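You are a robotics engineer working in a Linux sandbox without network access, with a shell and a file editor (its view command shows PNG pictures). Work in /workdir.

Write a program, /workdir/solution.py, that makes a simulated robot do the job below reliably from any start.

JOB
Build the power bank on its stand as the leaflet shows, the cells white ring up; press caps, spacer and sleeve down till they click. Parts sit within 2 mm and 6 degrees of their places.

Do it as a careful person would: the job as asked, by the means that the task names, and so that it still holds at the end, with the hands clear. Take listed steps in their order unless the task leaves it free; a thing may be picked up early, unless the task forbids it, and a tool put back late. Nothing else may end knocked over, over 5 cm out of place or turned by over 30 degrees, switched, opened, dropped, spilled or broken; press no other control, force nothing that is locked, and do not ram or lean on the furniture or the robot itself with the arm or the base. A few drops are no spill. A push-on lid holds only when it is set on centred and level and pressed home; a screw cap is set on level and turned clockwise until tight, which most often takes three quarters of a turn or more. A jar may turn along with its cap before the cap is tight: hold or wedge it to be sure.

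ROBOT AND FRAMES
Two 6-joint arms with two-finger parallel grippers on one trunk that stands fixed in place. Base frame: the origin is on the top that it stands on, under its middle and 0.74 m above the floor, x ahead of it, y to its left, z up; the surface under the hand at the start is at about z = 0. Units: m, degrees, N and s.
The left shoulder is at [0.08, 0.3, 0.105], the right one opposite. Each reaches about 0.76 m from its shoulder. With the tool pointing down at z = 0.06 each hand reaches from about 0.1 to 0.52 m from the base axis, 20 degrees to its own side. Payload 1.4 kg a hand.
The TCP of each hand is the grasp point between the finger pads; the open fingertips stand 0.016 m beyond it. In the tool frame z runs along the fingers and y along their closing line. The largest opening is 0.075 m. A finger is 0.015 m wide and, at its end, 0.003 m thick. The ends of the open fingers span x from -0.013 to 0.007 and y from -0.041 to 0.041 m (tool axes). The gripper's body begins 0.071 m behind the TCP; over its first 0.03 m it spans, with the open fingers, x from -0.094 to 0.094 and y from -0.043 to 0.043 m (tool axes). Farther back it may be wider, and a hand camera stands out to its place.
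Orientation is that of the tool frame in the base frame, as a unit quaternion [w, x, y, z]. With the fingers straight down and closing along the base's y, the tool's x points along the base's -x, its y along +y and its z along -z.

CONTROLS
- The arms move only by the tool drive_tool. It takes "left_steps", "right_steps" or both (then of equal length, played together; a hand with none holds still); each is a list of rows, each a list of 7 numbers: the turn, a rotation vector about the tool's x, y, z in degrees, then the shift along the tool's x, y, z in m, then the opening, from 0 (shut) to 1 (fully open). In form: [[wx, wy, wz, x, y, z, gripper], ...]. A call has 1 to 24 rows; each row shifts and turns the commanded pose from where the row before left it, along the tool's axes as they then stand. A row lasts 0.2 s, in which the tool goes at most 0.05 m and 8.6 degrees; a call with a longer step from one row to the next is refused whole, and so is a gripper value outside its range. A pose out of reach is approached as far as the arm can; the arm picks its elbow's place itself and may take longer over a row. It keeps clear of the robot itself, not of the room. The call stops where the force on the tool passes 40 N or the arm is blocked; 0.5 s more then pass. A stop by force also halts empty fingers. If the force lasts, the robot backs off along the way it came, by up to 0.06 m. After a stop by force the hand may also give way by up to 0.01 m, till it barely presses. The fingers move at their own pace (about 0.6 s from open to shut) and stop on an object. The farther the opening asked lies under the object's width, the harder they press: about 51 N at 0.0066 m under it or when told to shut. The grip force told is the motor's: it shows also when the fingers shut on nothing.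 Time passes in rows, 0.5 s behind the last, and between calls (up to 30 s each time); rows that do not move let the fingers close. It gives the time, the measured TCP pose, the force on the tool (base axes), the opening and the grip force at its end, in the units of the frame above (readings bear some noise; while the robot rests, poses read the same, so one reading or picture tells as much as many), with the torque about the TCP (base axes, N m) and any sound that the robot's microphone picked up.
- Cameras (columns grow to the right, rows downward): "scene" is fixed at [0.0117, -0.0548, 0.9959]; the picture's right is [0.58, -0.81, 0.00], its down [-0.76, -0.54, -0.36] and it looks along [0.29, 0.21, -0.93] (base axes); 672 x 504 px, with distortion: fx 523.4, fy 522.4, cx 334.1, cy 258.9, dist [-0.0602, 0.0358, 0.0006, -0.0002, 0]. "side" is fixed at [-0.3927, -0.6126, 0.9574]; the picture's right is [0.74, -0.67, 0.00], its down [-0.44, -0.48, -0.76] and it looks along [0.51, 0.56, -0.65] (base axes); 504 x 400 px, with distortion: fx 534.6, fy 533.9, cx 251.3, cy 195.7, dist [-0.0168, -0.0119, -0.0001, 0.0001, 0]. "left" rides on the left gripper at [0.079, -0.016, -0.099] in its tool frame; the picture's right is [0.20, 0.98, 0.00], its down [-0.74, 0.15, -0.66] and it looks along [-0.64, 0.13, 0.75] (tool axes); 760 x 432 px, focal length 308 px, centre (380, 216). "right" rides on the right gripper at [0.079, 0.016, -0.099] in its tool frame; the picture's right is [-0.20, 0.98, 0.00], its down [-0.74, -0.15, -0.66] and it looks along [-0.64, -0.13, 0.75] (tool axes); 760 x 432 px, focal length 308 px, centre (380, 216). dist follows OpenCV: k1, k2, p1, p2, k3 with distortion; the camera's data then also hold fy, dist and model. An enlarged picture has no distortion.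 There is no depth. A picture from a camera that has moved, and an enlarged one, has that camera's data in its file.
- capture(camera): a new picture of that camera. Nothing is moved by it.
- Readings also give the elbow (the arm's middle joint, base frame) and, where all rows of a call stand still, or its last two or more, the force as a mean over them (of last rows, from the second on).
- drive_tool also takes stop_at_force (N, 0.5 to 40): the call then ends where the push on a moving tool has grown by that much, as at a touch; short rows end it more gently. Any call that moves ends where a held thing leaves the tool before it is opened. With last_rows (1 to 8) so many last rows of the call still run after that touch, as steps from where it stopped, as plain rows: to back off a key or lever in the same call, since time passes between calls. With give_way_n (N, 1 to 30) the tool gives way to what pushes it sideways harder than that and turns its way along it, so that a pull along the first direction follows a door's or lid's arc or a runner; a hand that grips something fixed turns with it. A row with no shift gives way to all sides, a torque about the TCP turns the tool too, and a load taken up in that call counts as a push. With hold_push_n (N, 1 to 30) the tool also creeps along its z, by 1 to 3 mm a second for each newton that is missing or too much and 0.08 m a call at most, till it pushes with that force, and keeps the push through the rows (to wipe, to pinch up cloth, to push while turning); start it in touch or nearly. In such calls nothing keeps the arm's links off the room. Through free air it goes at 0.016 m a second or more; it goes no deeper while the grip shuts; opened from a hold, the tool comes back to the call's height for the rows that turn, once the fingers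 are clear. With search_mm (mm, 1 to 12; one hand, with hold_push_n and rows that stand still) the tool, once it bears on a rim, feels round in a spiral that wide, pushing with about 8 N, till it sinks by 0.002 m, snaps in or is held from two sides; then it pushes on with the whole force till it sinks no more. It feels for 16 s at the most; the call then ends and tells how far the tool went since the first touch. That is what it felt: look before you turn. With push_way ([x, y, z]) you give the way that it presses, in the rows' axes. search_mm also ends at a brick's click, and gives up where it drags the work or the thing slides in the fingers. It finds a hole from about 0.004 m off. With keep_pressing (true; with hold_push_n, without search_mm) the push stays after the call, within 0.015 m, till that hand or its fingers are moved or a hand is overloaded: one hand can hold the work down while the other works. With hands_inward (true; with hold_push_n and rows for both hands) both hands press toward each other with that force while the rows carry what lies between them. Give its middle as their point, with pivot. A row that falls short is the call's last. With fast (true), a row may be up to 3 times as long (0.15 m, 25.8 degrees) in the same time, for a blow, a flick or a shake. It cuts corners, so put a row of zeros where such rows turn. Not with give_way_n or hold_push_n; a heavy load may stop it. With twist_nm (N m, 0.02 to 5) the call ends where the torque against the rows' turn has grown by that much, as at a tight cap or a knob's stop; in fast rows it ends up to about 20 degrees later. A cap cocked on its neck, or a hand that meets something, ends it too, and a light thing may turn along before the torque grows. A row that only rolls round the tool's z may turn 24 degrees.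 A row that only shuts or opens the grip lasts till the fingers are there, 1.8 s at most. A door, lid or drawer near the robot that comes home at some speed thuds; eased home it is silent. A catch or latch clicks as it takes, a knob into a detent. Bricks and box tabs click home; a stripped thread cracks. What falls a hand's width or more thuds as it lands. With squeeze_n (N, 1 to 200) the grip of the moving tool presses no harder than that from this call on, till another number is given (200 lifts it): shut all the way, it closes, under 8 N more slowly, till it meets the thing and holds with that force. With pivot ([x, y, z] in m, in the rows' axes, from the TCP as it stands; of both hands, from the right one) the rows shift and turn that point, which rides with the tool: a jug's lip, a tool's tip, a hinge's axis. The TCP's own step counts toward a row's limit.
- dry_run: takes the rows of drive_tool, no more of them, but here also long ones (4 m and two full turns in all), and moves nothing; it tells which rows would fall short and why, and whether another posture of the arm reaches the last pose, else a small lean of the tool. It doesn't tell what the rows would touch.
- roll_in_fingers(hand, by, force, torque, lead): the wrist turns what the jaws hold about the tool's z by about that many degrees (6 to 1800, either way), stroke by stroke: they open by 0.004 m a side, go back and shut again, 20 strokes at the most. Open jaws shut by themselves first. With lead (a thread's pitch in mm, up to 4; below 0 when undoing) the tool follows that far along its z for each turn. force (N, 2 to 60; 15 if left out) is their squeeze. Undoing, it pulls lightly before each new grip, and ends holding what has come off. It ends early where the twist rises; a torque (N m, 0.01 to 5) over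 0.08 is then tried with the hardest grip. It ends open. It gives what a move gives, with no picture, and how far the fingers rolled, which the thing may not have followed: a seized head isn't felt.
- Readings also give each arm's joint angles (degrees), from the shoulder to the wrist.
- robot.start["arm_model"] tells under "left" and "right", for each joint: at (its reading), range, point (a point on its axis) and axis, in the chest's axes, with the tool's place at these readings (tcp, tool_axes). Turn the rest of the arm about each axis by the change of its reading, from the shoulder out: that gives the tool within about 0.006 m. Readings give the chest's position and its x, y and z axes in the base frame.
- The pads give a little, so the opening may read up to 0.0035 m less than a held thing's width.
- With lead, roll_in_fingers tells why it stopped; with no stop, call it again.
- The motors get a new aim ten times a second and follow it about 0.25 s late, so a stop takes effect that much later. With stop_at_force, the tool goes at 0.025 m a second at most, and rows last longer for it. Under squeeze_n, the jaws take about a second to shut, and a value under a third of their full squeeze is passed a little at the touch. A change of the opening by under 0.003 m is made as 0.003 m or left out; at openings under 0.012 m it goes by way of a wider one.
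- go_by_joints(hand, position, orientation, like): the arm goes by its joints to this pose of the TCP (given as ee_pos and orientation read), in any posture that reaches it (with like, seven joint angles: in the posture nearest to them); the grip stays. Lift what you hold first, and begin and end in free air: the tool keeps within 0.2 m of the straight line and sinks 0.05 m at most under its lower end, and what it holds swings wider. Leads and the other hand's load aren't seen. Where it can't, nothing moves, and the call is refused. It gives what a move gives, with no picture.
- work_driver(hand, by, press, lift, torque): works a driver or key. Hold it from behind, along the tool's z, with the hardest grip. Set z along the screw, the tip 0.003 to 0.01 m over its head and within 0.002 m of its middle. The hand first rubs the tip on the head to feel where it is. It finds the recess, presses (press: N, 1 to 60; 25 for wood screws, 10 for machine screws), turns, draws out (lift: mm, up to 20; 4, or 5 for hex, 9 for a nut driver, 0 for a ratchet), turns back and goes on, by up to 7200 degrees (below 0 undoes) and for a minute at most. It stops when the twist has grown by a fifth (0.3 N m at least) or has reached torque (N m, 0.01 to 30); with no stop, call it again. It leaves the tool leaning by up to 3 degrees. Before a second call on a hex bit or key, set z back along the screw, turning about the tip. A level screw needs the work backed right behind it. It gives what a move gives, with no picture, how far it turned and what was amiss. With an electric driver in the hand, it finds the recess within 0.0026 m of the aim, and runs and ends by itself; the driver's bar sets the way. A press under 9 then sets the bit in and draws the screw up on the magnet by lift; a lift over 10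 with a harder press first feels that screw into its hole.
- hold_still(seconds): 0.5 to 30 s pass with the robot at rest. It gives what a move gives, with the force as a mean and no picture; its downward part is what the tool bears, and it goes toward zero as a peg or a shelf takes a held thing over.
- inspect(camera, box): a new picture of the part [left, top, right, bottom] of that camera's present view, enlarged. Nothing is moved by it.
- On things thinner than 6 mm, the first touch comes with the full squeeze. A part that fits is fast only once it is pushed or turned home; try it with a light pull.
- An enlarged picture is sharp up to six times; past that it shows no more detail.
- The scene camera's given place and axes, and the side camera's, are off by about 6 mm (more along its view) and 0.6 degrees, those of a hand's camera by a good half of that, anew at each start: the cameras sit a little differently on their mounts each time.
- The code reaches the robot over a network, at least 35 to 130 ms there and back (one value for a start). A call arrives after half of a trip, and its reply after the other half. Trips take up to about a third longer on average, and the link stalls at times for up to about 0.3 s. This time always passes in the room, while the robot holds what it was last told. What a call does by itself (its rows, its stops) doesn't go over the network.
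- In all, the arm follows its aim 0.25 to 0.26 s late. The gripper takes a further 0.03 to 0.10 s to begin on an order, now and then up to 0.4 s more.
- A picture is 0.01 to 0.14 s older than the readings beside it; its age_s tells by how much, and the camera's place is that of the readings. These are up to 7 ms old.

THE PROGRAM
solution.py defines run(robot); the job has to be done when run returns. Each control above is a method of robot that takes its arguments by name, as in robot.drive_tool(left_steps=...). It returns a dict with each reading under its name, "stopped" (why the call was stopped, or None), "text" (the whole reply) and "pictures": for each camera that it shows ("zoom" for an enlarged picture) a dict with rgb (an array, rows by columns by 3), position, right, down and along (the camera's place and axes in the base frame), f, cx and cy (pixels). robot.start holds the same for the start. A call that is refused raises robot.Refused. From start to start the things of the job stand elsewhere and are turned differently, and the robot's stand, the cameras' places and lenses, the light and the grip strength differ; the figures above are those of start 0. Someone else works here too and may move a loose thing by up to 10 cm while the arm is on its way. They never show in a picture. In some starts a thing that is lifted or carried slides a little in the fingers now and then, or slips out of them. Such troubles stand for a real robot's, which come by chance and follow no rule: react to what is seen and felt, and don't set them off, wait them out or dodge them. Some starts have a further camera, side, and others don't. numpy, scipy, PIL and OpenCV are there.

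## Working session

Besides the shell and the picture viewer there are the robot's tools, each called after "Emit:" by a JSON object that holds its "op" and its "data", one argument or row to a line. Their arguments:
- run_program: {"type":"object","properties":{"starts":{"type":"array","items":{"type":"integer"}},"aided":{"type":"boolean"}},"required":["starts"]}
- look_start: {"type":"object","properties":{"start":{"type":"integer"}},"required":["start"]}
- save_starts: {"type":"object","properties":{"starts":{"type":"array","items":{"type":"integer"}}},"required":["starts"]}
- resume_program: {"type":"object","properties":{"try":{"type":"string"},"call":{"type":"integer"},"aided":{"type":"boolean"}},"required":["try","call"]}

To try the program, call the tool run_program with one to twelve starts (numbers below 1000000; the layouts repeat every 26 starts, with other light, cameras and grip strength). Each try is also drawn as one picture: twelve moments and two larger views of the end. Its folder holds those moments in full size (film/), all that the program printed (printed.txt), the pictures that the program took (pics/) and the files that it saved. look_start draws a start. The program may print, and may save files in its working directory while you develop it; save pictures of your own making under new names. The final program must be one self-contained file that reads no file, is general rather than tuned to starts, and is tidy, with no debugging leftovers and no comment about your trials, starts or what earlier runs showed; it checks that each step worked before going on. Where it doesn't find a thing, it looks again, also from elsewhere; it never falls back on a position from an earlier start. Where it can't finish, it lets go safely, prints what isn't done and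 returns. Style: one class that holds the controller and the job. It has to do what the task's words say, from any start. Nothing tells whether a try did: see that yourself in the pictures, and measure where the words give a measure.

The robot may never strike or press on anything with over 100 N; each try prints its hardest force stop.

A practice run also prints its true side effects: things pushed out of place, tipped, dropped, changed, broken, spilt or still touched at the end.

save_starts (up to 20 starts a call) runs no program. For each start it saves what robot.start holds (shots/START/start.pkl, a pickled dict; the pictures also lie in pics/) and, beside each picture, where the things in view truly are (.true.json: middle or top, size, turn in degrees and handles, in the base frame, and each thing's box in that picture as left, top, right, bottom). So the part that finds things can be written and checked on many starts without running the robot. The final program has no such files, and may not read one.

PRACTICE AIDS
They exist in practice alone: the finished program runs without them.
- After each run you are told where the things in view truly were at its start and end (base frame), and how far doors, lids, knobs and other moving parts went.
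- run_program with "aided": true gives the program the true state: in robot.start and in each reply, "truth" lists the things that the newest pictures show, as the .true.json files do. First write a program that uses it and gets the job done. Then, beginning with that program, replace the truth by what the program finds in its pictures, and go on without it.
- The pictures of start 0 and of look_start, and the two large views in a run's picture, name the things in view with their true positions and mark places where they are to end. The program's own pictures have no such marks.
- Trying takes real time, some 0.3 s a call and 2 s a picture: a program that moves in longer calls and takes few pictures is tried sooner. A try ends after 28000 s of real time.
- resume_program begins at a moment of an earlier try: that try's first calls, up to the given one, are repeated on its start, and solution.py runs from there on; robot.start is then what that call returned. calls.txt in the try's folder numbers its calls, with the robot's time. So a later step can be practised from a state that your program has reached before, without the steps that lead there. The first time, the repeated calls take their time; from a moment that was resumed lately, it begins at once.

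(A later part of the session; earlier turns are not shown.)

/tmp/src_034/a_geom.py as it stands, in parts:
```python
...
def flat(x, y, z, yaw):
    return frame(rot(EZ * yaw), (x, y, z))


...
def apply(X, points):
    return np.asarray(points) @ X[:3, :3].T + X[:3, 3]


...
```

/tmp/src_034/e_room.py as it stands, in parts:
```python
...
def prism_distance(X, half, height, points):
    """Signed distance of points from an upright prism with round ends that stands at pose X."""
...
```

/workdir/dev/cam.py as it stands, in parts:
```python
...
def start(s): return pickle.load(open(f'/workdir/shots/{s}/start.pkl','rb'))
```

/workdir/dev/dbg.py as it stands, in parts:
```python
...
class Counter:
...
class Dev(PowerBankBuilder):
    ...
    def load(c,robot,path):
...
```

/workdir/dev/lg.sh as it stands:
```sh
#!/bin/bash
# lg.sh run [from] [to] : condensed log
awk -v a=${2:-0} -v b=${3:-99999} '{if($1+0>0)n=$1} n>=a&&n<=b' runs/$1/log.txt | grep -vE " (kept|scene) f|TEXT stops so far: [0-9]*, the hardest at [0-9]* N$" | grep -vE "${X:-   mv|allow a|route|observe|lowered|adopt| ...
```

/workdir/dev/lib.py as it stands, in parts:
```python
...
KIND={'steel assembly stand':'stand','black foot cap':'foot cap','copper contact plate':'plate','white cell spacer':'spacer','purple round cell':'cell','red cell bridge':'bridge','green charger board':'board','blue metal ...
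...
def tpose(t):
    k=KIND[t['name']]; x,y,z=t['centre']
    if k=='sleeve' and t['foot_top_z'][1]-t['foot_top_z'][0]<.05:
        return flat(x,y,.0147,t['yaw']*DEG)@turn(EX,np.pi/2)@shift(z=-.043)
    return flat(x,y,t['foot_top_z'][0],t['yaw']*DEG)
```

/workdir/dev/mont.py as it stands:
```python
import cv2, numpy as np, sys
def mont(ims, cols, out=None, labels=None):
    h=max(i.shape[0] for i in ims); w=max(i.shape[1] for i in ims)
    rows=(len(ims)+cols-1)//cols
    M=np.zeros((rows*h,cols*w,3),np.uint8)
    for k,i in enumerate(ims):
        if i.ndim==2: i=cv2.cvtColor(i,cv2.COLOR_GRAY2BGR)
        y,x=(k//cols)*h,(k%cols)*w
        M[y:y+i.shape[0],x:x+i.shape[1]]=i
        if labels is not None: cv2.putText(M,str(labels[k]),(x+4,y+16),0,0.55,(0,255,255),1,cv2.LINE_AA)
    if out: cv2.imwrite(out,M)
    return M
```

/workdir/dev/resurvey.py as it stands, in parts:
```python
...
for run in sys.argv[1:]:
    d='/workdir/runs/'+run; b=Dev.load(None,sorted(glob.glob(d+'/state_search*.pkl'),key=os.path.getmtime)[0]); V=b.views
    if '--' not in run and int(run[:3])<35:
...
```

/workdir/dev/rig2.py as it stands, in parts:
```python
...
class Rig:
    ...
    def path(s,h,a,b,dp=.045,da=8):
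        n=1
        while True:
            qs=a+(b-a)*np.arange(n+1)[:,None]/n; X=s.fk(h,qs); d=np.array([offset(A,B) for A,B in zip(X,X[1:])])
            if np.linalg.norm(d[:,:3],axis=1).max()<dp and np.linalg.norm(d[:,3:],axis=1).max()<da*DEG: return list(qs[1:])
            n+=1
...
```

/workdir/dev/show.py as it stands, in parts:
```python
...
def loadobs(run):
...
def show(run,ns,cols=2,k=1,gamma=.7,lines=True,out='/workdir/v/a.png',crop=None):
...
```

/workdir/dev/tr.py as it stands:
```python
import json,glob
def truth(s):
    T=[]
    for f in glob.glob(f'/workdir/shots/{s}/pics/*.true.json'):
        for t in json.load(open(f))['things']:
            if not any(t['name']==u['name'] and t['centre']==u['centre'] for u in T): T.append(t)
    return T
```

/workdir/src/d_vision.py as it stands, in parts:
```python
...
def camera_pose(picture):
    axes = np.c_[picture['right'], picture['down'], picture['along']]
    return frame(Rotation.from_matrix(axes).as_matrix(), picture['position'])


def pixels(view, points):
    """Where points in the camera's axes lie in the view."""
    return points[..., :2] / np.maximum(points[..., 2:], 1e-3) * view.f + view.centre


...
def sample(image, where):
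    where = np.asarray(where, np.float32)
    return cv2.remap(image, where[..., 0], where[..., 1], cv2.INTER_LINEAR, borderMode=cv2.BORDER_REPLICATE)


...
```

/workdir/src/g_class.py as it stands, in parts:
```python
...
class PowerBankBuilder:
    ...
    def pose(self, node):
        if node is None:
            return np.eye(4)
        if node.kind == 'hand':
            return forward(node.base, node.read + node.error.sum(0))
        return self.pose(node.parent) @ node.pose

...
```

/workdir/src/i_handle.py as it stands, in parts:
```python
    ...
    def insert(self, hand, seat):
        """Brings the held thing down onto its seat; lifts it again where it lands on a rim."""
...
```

Emit:
{"op": "run_program", "data": {
  "starts": [4,1,9,17]
}}

```text
start 4: the program ran to its end; ended at 71 s after 52 calls; force stops 0; side effects: none; picture: runs/035_start4/film.png
truly, at the start (base frame, m): steel assembly stand middle [0.28, 0.231, 0.009], turned -18.0 degrees; copper contact plate middle [0.242, 0.439, 0.015], turned -113.0 degrees; purple round cell middle [0.317, -0.061, 0.033], turned 24.0 degrees; purple round cell middle [0.257, 0.129, 0.033], turned -9.0 degrees; purple round cell middle [0.16, 0.179, 0.033], turned -43.0 degrees; purple round cell middle [0.447, -0.128, 0.033], turned 123.0 degrees; purple round cell middle [0.083, 0.127, 0.033], turned 55.0 degrees; red cell bridge middle [0.294, 0.418, 0.013], turned -113.0 degrees; green charger board middle [0.345, 0.396, 0.018], turned -113.0 degrees; black foot cap middle [0.19, 0.461, 0.018], turned -113.0 degrees; white cell spacer middle [0.438, 0.386, 0.011], turned 79.0 degrees; blue metal sleeve middle [0.439, 0.014, 0.015], turned -88.0 degrees; grey top cap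 middle [0.165, 0.04, 0.004], turned -46.0 degrees; orange dust cap middle [0.183, 0.124, 0.005], turned 48.0 degrees; orange dust cap middle [0.469, 0.245, 0.005], turned 119.0 degrees; teal phone back middle [0.324, -0.29, 0.031], turned -90.0 degrees
truly, at the end (base frame, m): steel assembly stand middle [0.28, 0.231, 0.009], turned -18.0 degrees; copper contact plate middle [0.242, 0.439, 0.015], turned -113.0 degrees; purple round cell middle [0.317, -0.061, 0.033], turned 24.0 degrees; purple round cell middle [0.257, 0.129, 0.033], turned -9.0 degrees; purple round cell middle [0.16, 0.179, 0.033], turned -43.0 degrees; purple round cell middle [0.447, -0.128, 0.033], turned 123.0 degrees; purple round cell middle [0.083, 0.127, 0.033], turned 55.0 degrees; red cell bridge middle [0.294, 0.418, 0.013], turned -113.0 degrees; green charger board middle [0.345, 0.396, 0.018], turned -113.0 degrees; black foot cap middle [0.19, 0.461, 0.018], turned -113.0 degrees; white cell spacer middle [0.438, 0.386, 0.011], turned 79.0 degrees; blue metal sleeve middle [0.465, 0.015, 0.015], turned -80.0 degrees; grey top cap middle [0.165, 0.04, 0.004], turned -46.0 degrees; orange dust cap middle [0.183, 0.124, 0.005], turned 48.0 degrees; orange dust cap middle [0.469, 0.245, 0.005], turned 119.0 degrees; black cell holder middle [0.354, 0.055, 0.008], turned -90.0 degrees
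the sleeve was not caught

start 1: the program ran to its end; ended at 137 s after 80 calls; force stops 0; side effects: none; picture: runs/035_start1/film.png
truly, at the start (base frame, m): steel assembly stand middle [0.281, 0.144, 0.009], turned 89.0 degrees; copper contact plate middle [0.244, 0.339, 0.015], turned -101.0 degrees; purple round cell middle [0.206, 0.196, 0.033], turned 35.0 degrees; purple round cell middle [0.276, -0.154, 0.033], turned -83.0 degrees; purple round cell middle [0.242, -0.079, 0.033], turned 174.0 degrees; purple round cell middle [0.368, 0.077, 0.033], turned 75.0 degrees; purple round cell middle [0.297, -0.052, 0.033], turned -24.0 degrees; red cell bridge middle [0.444, 0.143, 0.008], turned 62.0 degrees; green charger board middle [0.354, 0.319, 0.018], turned -101.0 degrees; black foot cap middle [0.189, 0.35, 0.018], turned -101.0 degrees; white cell spacer middle [0.441, -0.136, 0.011], turned -135.0 degrees; blue metal sleeve middle [0.17, -0.16, 0.015], turned 4.0 degrees; grey top cap middle [0.189, 0.002, 0.004], turned 163.0 degrees; orange dust cap middle [0.109, 0.181, 0.005], turned 170.0 degrees; orange dust cap middle [0.133, -0.069, 0.005], turned -91.0 degrees; teal phone back middle [0.324, -0.39, 0.031], turned -90.0 degrees
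truly, at the end (base frame, m): steel assembly stand middle [0.281, 0.144, 0.009], turned 89.0 degrees; copper contact plate middle [0.244, 0.339, 0.015], turned -101.0 degrees; purple round cell middle [0.206, 0.196, 0.033], turned 35.0 degrees; purple round cell middle [0.276, -0.154, 0.033], turned -83.0 degrees; purple round cell middle [0.242, -0.079, 0.033], turned 174.0 degrees; purple round cell middle [0.368, 0.077, 0.033], turned 75.0 degrees; purple round cell middle [0.297, -0.052, 0.033], turned -24.0 degrees; red cell bridge middle [0.444, 0.143, 0.008], turned 62.0 degrees; green charger board middle [0.354, 0.319, 0.018], turned -101.0 degrees; black foot cap middle [0.189, 0.35, 0.018], turned -101.0 degrees; white cell spacer middle [0.441, -0.136, 0.011], turned -135.0 degrees; blue metal sleeve middle [0.132, 0.102, 0.043], turned -179.0 degrees; grey top cap middle [0.189, 0.002, 0.004], turned 163.0 degrees; orange dust cap middle [0.109, 0.181, 0.005], turned 170.0 degrees; orange dust cap middle [0.133, -0.069, 0.005], turned -91.0 degrees; long parts board middle [0.271, 0.334, 0.007], turned -101.0 degrees

start 9: the program ran to its end; ended at 68 s after 51 calls; force stops 0; side effects: none; picture: runs/035_start9/film.png
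truly, at the start (base frame, m): steel assembly stand middle [0.172, 0.127, 0.009], turned -121.0 degrees; copper contact plate middle [0.31, 0.319, 0.015], turned -95.0 degrees; purple round cell middle [0.274, 0.178, 0.033], turned 35.0 degrees; purple round cell middle [0.123, -0.041, 0.033], turned 92.0 degrees; purple round cell middle [0.258, -0.184, 0.033], turned 173.0 degrees; purple round cell middle [0.444, -0.098, 0.033], turned 151.0 degrees; purple round cell middle [0.278, -0.11, 0.033], turned -120.0 degrees; red cell bridge middle [0.149, 0.386, 0.008], turned 14.0 degrees; green charger board middle [0.422, 0.31, 0.018], turned -95.0 degrees; black foot cap middle [0.255, 0.324, 0.018], turned -95.0 degrees; white cell spacer middle [0.367, 0.149, 0.011], turned -124.0 degrees; blue metal sleeve middle [0.428, 0.021, 0.015], turned 91.0 degrees; grey top cap middle [0.249, -0.042, 0.004], turned 3.0 degrees; orange dust cap middle [0.126, -0.117, 0.005], turned 121.0 degrees; orange dust cap middle [0.372, -0.208, 0.005], turned 31.0 degrees; long parts board middle [0.338, 0.317, 0.007], turned -95.0 degrees
truly, at the end (base frame, m): steel assembly stand middle [0.172, 0.127, 0.009], turned -121.0 degrees; copper contact plate middle [0.31, 0.319, 0.015], turned -95.0 degrees; purple round cell middle [0.274, 0.178, 0.033], turned 35.0 degrees; purple round cell middle [0.123, -0.041, 0.033], turned 92.0 degrees; purple round cell middle [0.258, -0.184, 0.033], turned 173.0 degrees; purple round cell middle [0.444, -0.098, 0.033], turned 151.0 degrees; purple round cell middle [0.278, -0.11, 0.033], turned -120.0 degrees; red cell bridge middle [0.149, 0.386, 0.008], turned 14.0 degrees; green charger board middle [0.422, 0.31, 0.018], turned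 -95.0 degrees; black foot cap middle [0.255, 0.324, 0.018], turned -95.0 degrees; white cell spacer middle [0.367, 0.149, 0.011], turned -124.0 degrees; blue metal sleeve middle [0.45, 0.022, 0.015], turned 86.0 degrees; grey top cap middle [0.249, -0.042, 0.004], turned 3.0 degrees; orange dust cap middle [0.126, -0.117, 0.005], turned 121.0 degrees; orange dust cap middle [0.372, -0.208, 0.005], turned 31.0 degrees; black cell holder middle [0.354, -0.045, 0.008], turned -90.0 degrees
the sleeve was not caught

start 17: the program ran to its end; ended at 70 s after 51 calls; force stops 0; side effects: none; picture: runs/035_start17/film.png
truly, at the start (base frame, m): steel assembly stand middle [0.316, 0.056, 0.009], turned -85.0 degrees; copper contact plate middle [0.292, 0.254, 0.015], turned -80.0 degrees; purple round cell middle [0.364, -0.271, 0.033], turned 102.0 degrees; purple round cell middle [0.215, -0.145, 0.033], turned 77.0 degrees; purple round cell middle [0.173, -0.006, 0.033], turned -48.0 degrees; purple round cell middle [0.204, -0.066, 0.033], turned 178.0 degrees; purple round cell middle [0.471, -0.191, 0.033], turned -58.0 degrees; red cell bridge middle [0.431, 0.077, 0.008], turned 57.0 degrees; green charger board middle [0.402, 0.275, 0.018], turned -80.0 degrees; black foot cap middle [0.237, 0.244, 0.018], turned -80.0 degrees; white cell spacer middle [0.109, -0.146, 0.011], turned 47.0 degrees; blue metal sleeve middle [0.428, -0.094, 0.015], turned -85.0 degrees; grey top cap middle [0.083, 0.078, 0.004], turned 81.0 degrees; orange dust cap middle [0.132, -0.053, 0.005], turned -57.0 degrees; orange dust cap middle [0.206, 0.057, 0.005], turned -15.0 degrees; long parts board middle [0.319, 0.259, 0.007], turned -80.0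 degrees
truly, at the end (base frame, m): steel assembly stand middle [0.316, 0.056, 0.009], turned -85.0 degrees; copper contact plate middle [0.292, 0.254, 0.015], turned -80.0 degrees; purple round cell middle [0.364, -0.271, 0.033], turned 102.0 degrees; purple round cell middle [0.173, -0.006, 0.033], turned -48.0 degrees; purple round cell middle [0.204, -0.066, 0.033], turned 178.0 degrees; purple round cell middle [0.471, -0.191, 0.033], turned -58.0 degrees; red cell bridge middle [0.431, 0.077, 0.008], turned 57.0 degrees; green charger board middle [0.402, 0.275, 0.018], turned -80.0 degrees; black foot cap middle [0.237, 0.244, 0.018], turned -80.0 degrees; white cell spacer middle [0.109, -0.146, 0.011], turned 47.0 degrees; blue metal sleeve middle [0.45, -0.092, 0.015], turned -92.0 degrees; grey top cap middle [0.083, 0.078, 0.004], turned 81.0 degrees; orange dust cap middle [0.132, -0.053, 0.005], turned -57.0 degrees; orange dust cap middle [0.206, 0.057, 0.005], turned -15.0 degrees; black cell holder middle [0.354, -0.145, 0.008], turned -90.0 degrees; long parts board middle [0.319, 0.259, 0.007], turned -80.0 degrees
the sleeve was not caught
```

```bash
cd /workdir; export OMP_NUM_THREADS=1; for s in 4 1 9 17; do echo "== $s"; X="allow a|route|adopt" W=150 dev/lg.sh 035_start$s 39 | grep -v "   mv . [0-9] "| grep -E "HOOK|hooked|width|observe|label|turning|mv . 1[46] "; done; cat > /tmp/m.py <<'E'
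import sys; sys.path.insert(0,'/workdir/dev')
from show import *
ims=[]
for run in ('035_start4','035_start1','035_start9','035_start17'):
    L=open('/workdir/runs/'+run+'/log.txt').read().split('\n'); n=[int(l.split()[0]) for l in L if ' hooked ' in l][0]
    ns=sorted({o['n'] for o in loadobs('/workdir/runs/'+run) if o['n']>n})[:2]; print(ns)
    show('/workdir/runs/'+run,(ns*2)[:2],out='/workdir/v/t.png',lines=False,k=.8); ims.append(cv2.imread('/workdir/v/t.png'))
cv2.imwrite('/workdir/v/a.png',np.vstack(ims))
E
python3 /tmp/m.py
```

```text
== 4
39 label [np.float64(0.96), np.float64(0.81)]
39 HOOK 0 0 2 24 17.36 546.58
42 observe sleeve left f307 OK m0.94 s0.75 [3.2 3.9 -1.5 0.1 -0.1 0.5]
44 observe sleeve left f559 OK m0.85 s0.71 [-0.2 -1.1 1.0 -0.2 -0.0 -0.1]
46 hooked [-0.28 3.19 -3.00 -0.67 0.08 -0.09]
47    mv l 16 t66 d [5.0 4.3 -17.7 11.4 -2.5 5.1] miss [0.01 -0.37 0.09 -0.25 -0.33 0.12] F [-3.0 2.9 -0.7]
48 observe sleeve left f307 NO m0.02 s0.65 [1.2 2.3 -0.6 0.2 -0.0 0.3]
49 width sleeve 0.00
51 observe sleeve left f307 NO m0.05 s0.62 [-0.0 0.5 2.4 -5.1 1.2 -0.4]
51 observe sleeve left f307 NO m0.10 s0.64 [0.8 -0.0 -3.0 5.7 2.3 0.8]
== 1
39 label [np.float64(0.88), np.float64(0.72)]
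39 HOOK 1 0 0 14 20.37 38.69
42 observe sleeve left f307 OK m0.83 s0.78 [-3.0 5.7 3.2 -0.3 0.1 -0.7]
42 observe sleeve left f307 OK m0.83 s0.78 [-2.9 6.0 3.0 -0.1 0.1 -0.8]
44 observe sleeve left f496 OK m0.87 s0.88 [1.2 1.6 0.3 0.2 -0.1 -0.4]
45    mv l 14 t60 d [-0.6 9.1 -4.8 -4.6 0.3 -1.4] miss [0.10 0.00 0.09 -0.16 -0.13 0.86] F [0.5 2.7 1.5]
45 hooked [0.42 0.82 -0.16 -0.12 -0.04 0.79]
46    mv l 16 t64 d [-0.7 -1.4 -10.1 11.6 0.6 -1.2] miss [0.07 0.20 0.54 -0.72 -0.19 0.07] F [0.6 2.7 -0.3]
47 observe sleeve left f307 NO m0.19 s0.66 [0.4 5.7 3.0 -0.9 -0.0 0.2]
48 width sleeve 0.80
50 observe sleeve left f307 OK m0.82 s0.66 [0.3 0.3 1.6 0.1 -0.9 0.1]
50 observe sleeve left f307 OK m0.67 s0.67 [1.2 0.4 1.3 -0.0 -1.8 0.1]
50 turning [119 137 15] 20.10
55    mv l 16 t86 d [-11.3 -9.9 13.8 -0.5 5.2 -10.3] miss [-0.08 1.01 -0.26 -0.41 0.46 -0.12] F [-0.8 0.3 0.1]
58 observe sleeve left f307 OK m0.88 s0.79 [1.3 -1.0 8.6 0.8 -0.6 0.2]
61 label [np.float64(1.0), np.float64(0.77)]
61 HOOK 0 1 0 14 7.42 21.94
64 observe sleeve right f307 OK m0.92 s0.88 [-3.6 3.7 -6.0 0.6 -0.1 0.2]
66 observe sleeve right f476 OK m0.83 s0.83 [-0.4 1.5 -0.3 -0.1 0.2 -0.1]
67 hooked [0.68 0.97 -0.85 -0.78 0.11 -0.24]
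68    mv r 16 t115 d [4.4 -3.3 -5.8 5.5 -3.0 5.4] miss [0.00 0.60 0.35 -0.38 -0.10 -0.38] F [0.9 -1.4 -2.0]
69 observe sleeve right f307 NO m0.08 s0.73 [2.1 10.9 -4.3 1.0 0.3 1.4]
70 width sleeve 0.80
72 observe sleeve right f307 OK m0.97 s0.66 [0.2 0.1 -1.0 -0.4 -0.2 0.1]
75 observe sleeve right f433 OK m0.98 s0.65 [0.0 0.1 -0.4 0.1 0.0 0.0]
80 observe sleeve right f307 OK m1.00 s0.75 [-0.4 1.0 -0.1 0.3 -0.4 0.1]
== 9
39 label [np.float64(0.91), np.float64(0.78)]
39 HOOK 1 1 2 5 27.08 533.96
42 observe sleeve right f307 OK m0.94 s0.75 [1.4 5.8 1.6 -0.3 0.1 0.6]
44 observe sleeve right f518 OK m0.88 s0.76 [-1.4 0.3 0.4 0.2 -0.3 -0.1]
45 hooked [0.24 -4.53 -1.77 0.87 -0.02 0.19]
46    mv r 16 t63 d [-4.7 4.9 -19.0 12.5 2.5 -4.8] miss [0.13 -0.54 1.13 -1.00 -0.95 0.19] F [-2.2 -2.5 0.2]
47 observe sleeve right f307 NO m0.04 s0.67 [-1.1 -0.5 1.5 -0.0 -0.1 -0.0]
48 width sleeve 0.00
50 observe sleeve right f307 NO m0.13 s0.65 [-0.8 0.1 -1.0 -6.4 -1.3 -1.0]
50 observe sleeve right f307 NO m0.15 s0.59 [-6.5 0.3 -2.9 -0.1 -12.6 -0.5]
== 17
39 label [np.float64(0.99), np.float64(0.81)]
39 HOOK 0 1 2 3 14.63 545.06
42 observe sleeve right f307 OK m0.98 s0.88 [-3.6 1.5 3.0 0.3 0.3 -0.4]
44 observe sleeve right f493 OK m0.81 s0.81 [-0.8 0.4 0.3 -0.4 0.0 -0.4]
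45 hooked [1.05 -2.62 -0.69 0.74 0.48 0.51]
46    mv r 16 t64 d [-5.0 2.4 -15.3 9.7 2.1 -6.3] miss [-0.12 0.02 -0.18 -0.13 0.16 -0.10] F [-2.2 -2.6 0.3]
47 observe sleeve right f307 NO m0.04 s0.68 [-0.2 0.2 0.1 0.0 0.0 -0.0]
48 width sleeve 0.00
50 observe sleeve right f307 NO m0.05 s0.57 [-0.1 0.4 3.5 -5.7 -1.7 0.7]
50 observe sleeve right f307 NO m0.17 s0.50 [2.8 0.6 13.2 -2.0 12.2 -1.1]
[48, 51]
[47, 50]
[47, 50]
[47, 50]
```

View /workdir/v/a.png

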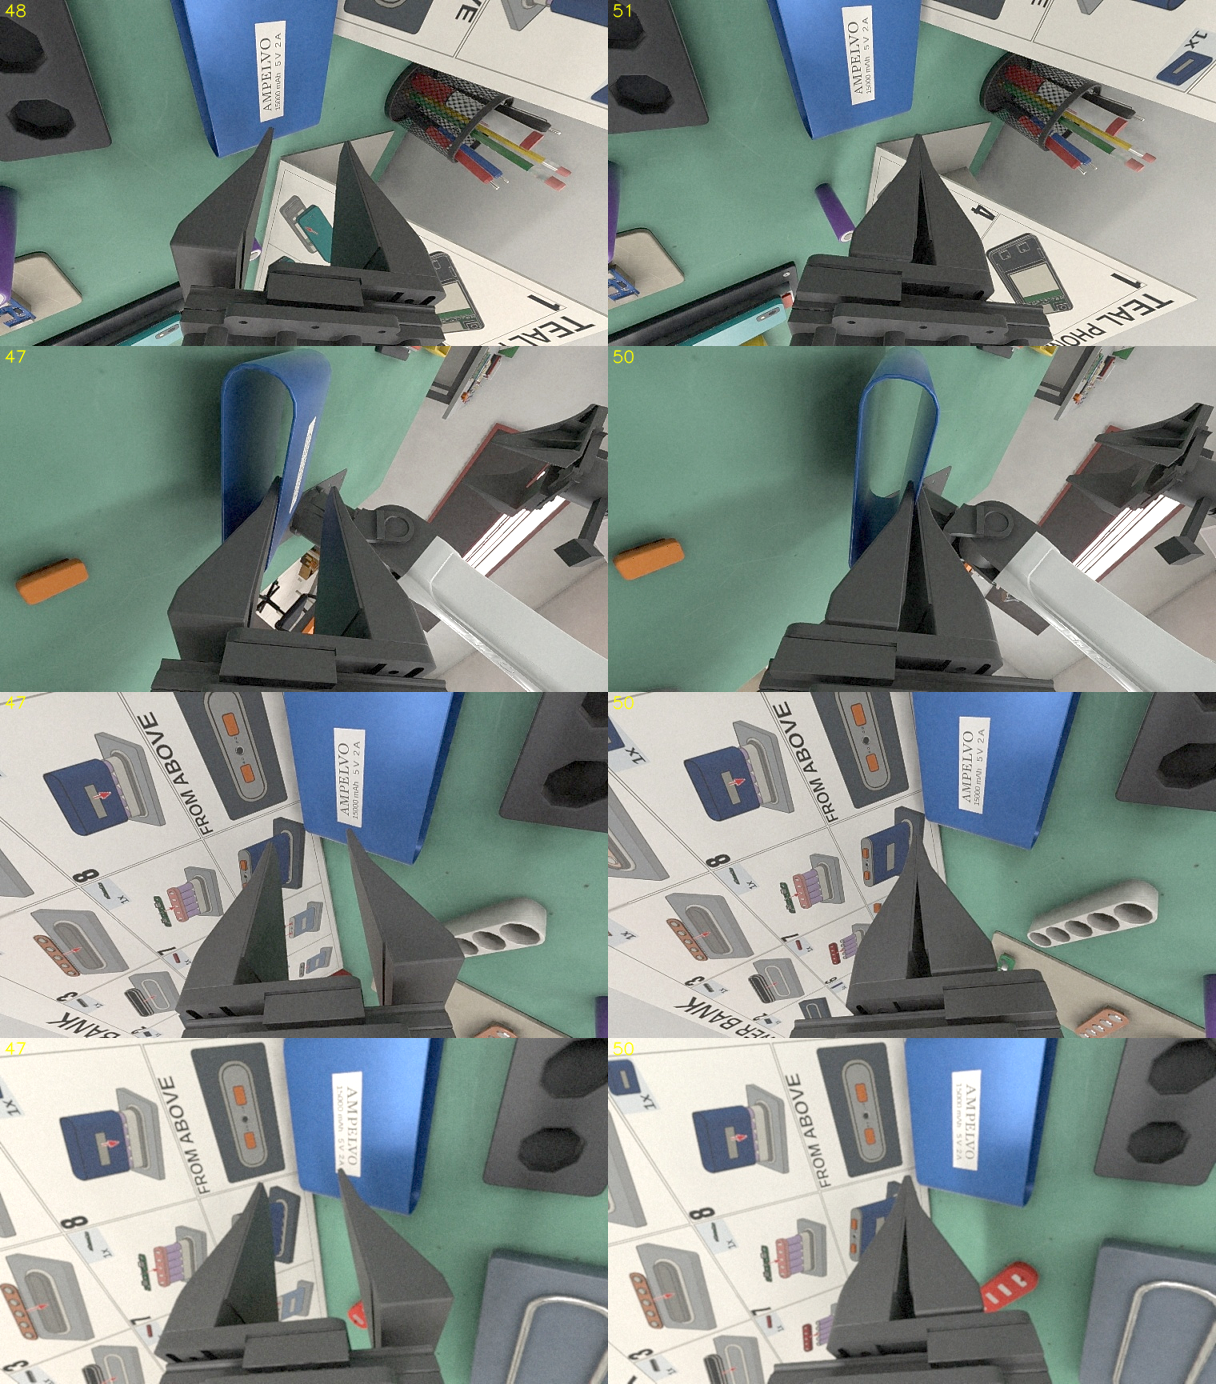

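```bash
cd /workdir; export OMP_NUM_THREADS=1; cat > /tmp/m.py <<'E'
import sys; sys.path.insert(0,'/workdir/dev')
from lib import *
import collections
names=collections.Counter()
for s in range(26):
    T=truth(s)
    for t in T:
        if t['name'] not in KIND: names[t['name']]+=1
    sl=[t for t in T if 'sleeve' in t['name']]; H=[t for t in T if 'holder' in t['name']]
    if not sl or sl[0]['centre'][2]>.03: continue
    X=tpose(sl[0]); out=''
    for h in H:
        Y=flat(*h['centre'][:2],0,h['yaw']*DEG); 
        out+=' holder %s %s yaw %d gaps %s'%(h['size'],h['centre'][:2],h['yaw'],[int(1e3*prism_distance(Y,np.array(h['size'])/2,.03,apply(X@e,[0,0,.086]))) for e in ENDS])
    print(s,sl[0]['centre'][:2],sl[0]['yaw'],out)
print(names)
E
python3 /tmp/m.py
```

```text
1 [0.17, -0.16] 4.0 
2 [0.438, 0.111] 113.0 
4 [0.439, 0.014] -88.0 
5 [0.474, 0.081] 163.0 
6 [0.448, -0.114] 77.0 
8 [0.193, -0.277] 87.0 
9 [0.428, 0.021] 91.0 
11 [0.474, -0.193] -30.0 
12 [0.468, -0.231] -60.0 
13 [0.421, 0.042] 88.0 
14 [0.409, -0.179] -156.0 
15 [0.446, 0.042] -91.0 
16 [0.466, -0.094] -67.0 
17 [0.428, -0.094] -85.0 
18 [0.443, 0.024] 87.0 
20 [0.142, 0.038] 151.0 
22 [0.348, 0.381] -90.0 
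25 [0.186, -0.119] 176.0 
Counter({'teal phone back': 16, 'long parts board': 9, 'red parts bin': 1})
```

```bash
cd /workdir; export OMP_NUM_THREADS=1; cat > /tmp/m.py <<'E'
import sys; sys.path.insert(0,'/workdir/dev')
from lib import *
ims=[];N=[]
for s in range(26):
    T=truth(s); sl=[t for t in T if 'sleeve' in t['name']]
    if not sl or sl[0]['centre'][2]>.03: continue
    c=pickle.load(open(f'/workdir/shots/{s}/start.pkl','rb'))['pictures']['scene']; X=camera_pose(c); m=sl[0]['centre']
    x,y=np.meshgrid(m[0]+np.linspace(.11,-.19,300),m[1]+np.linspace(.14,-.14,280),indexing='ij')
    P=apply(inv(X),np.dstack([x,y,x*0+.016])).reshape(-1,3)
    uv=cv2.projectPoints(P,np.zeros(3),np.zeros(3),np.array([[c['f'],0,c['cx']-.5],[0,c.get('fy',c['f']),c['cy']-.5],[0,0,1]]),np.array(c.get('dist',[0]*5),float))[0].reshape(300,280,2)
    ims.append(np.ascontiguousarray(sample(c['rgb'],uv)[...,::-1])); N.append(s)
mont(ims,6,'/workdir/v/a.png',N)
E
python3 /tmp/m.py
```

```text
(no output)
```

View /workdir/v/a.png

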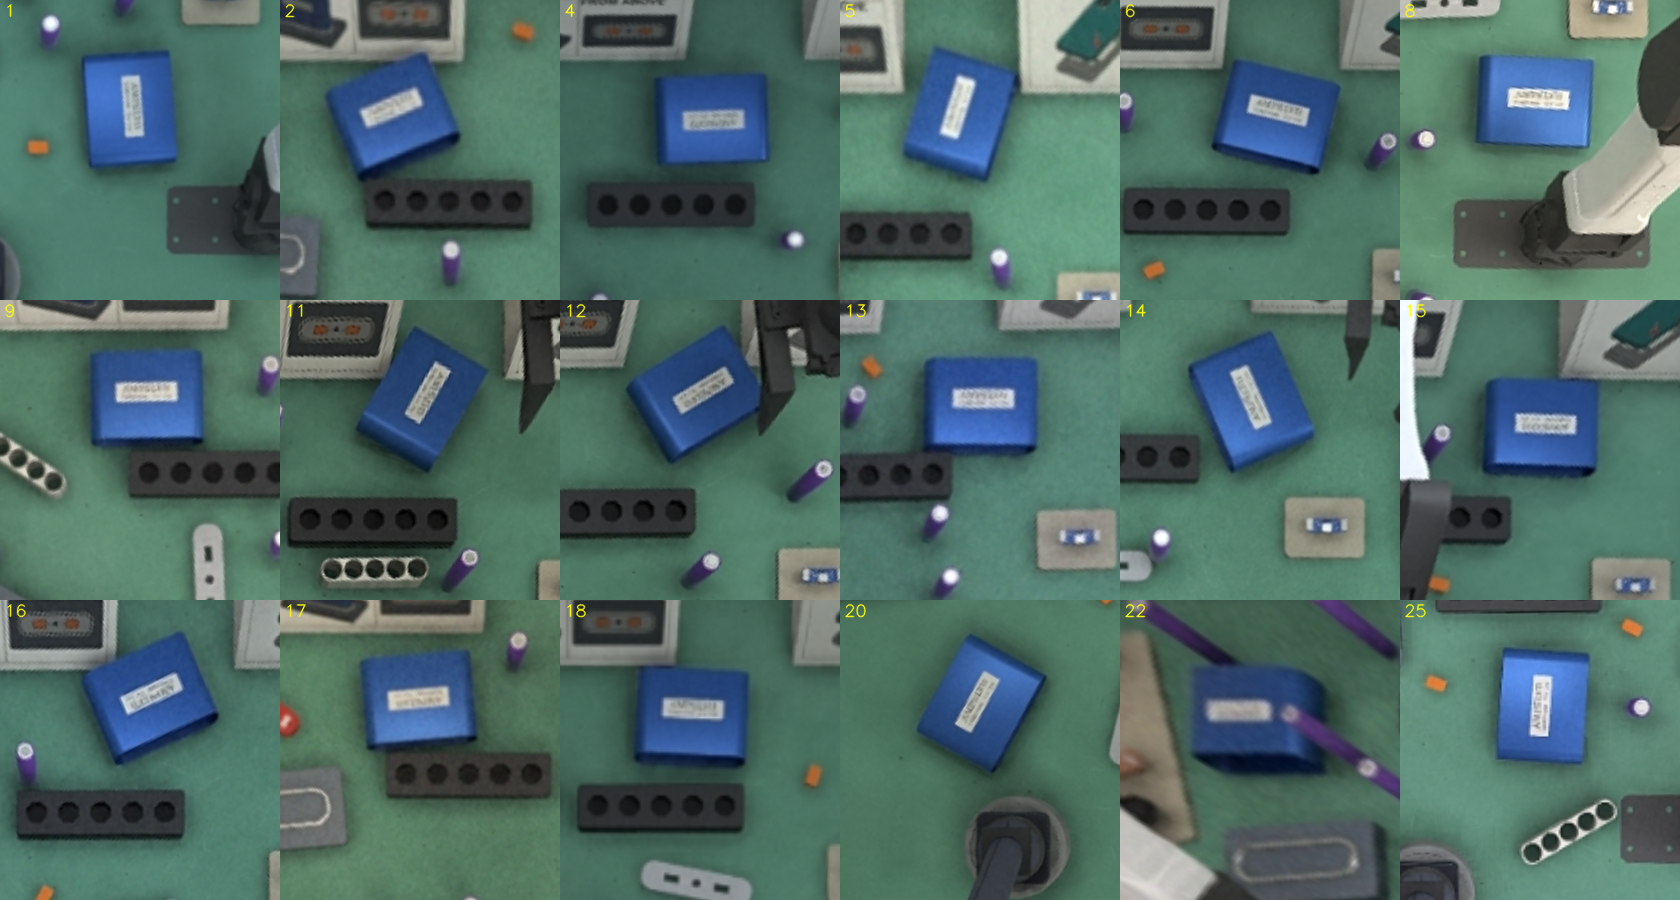

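```bash
cd /workdir; export OMP_NUM_THREADS=1; cat > /tmp/m.py <<'E'
import sys; sys.path.insert(0,'/workdir/dev')
from mock import *
ims=[]
for st,c in ((4,(.354,.055)),(9,(.354,-.045)),(17,(.354,-.145))):
    d='/workdir/runs/035_start%d'%st; b=Dev.load(None,glob.glob(d+'/state_search*.pkl')[0]); V=b.views; e=Dev.load(None,d+'/state_survey.pkl')
    for k in (4,5):
        v=V[k]; i=[n is v.camera for n in b.nodes].index(True); X=e.pose(e.nodes[i])
        x,y=np.meshgrid(c[0]+np.linspace(.04,-.04,320),c[1]+np.linspace(.1,-.1,800),indexing='ij')
        im=sample(v.image,pixels(v,apply(inv(X),np.dstack([x,y,x*0+.016])))); print(np.median(im[130:190,300:500].reshape(-1,3),0))
        ims.append((255*np.clip(im[...,::-1]/200,0,1)**.6).astype(np.uint8))
mont(ims,2,'/workdir/v/a.png')
E
python3 /tmp/m.py
```

```text
[40.426 41.152 41.748]
[54.178 54.023 55.273]
[41.226 41.685 41.68 ]
[35.354 35.752 35.266]
[42.539 42.894 43.184]
[75.879 74.102 72.349]
```

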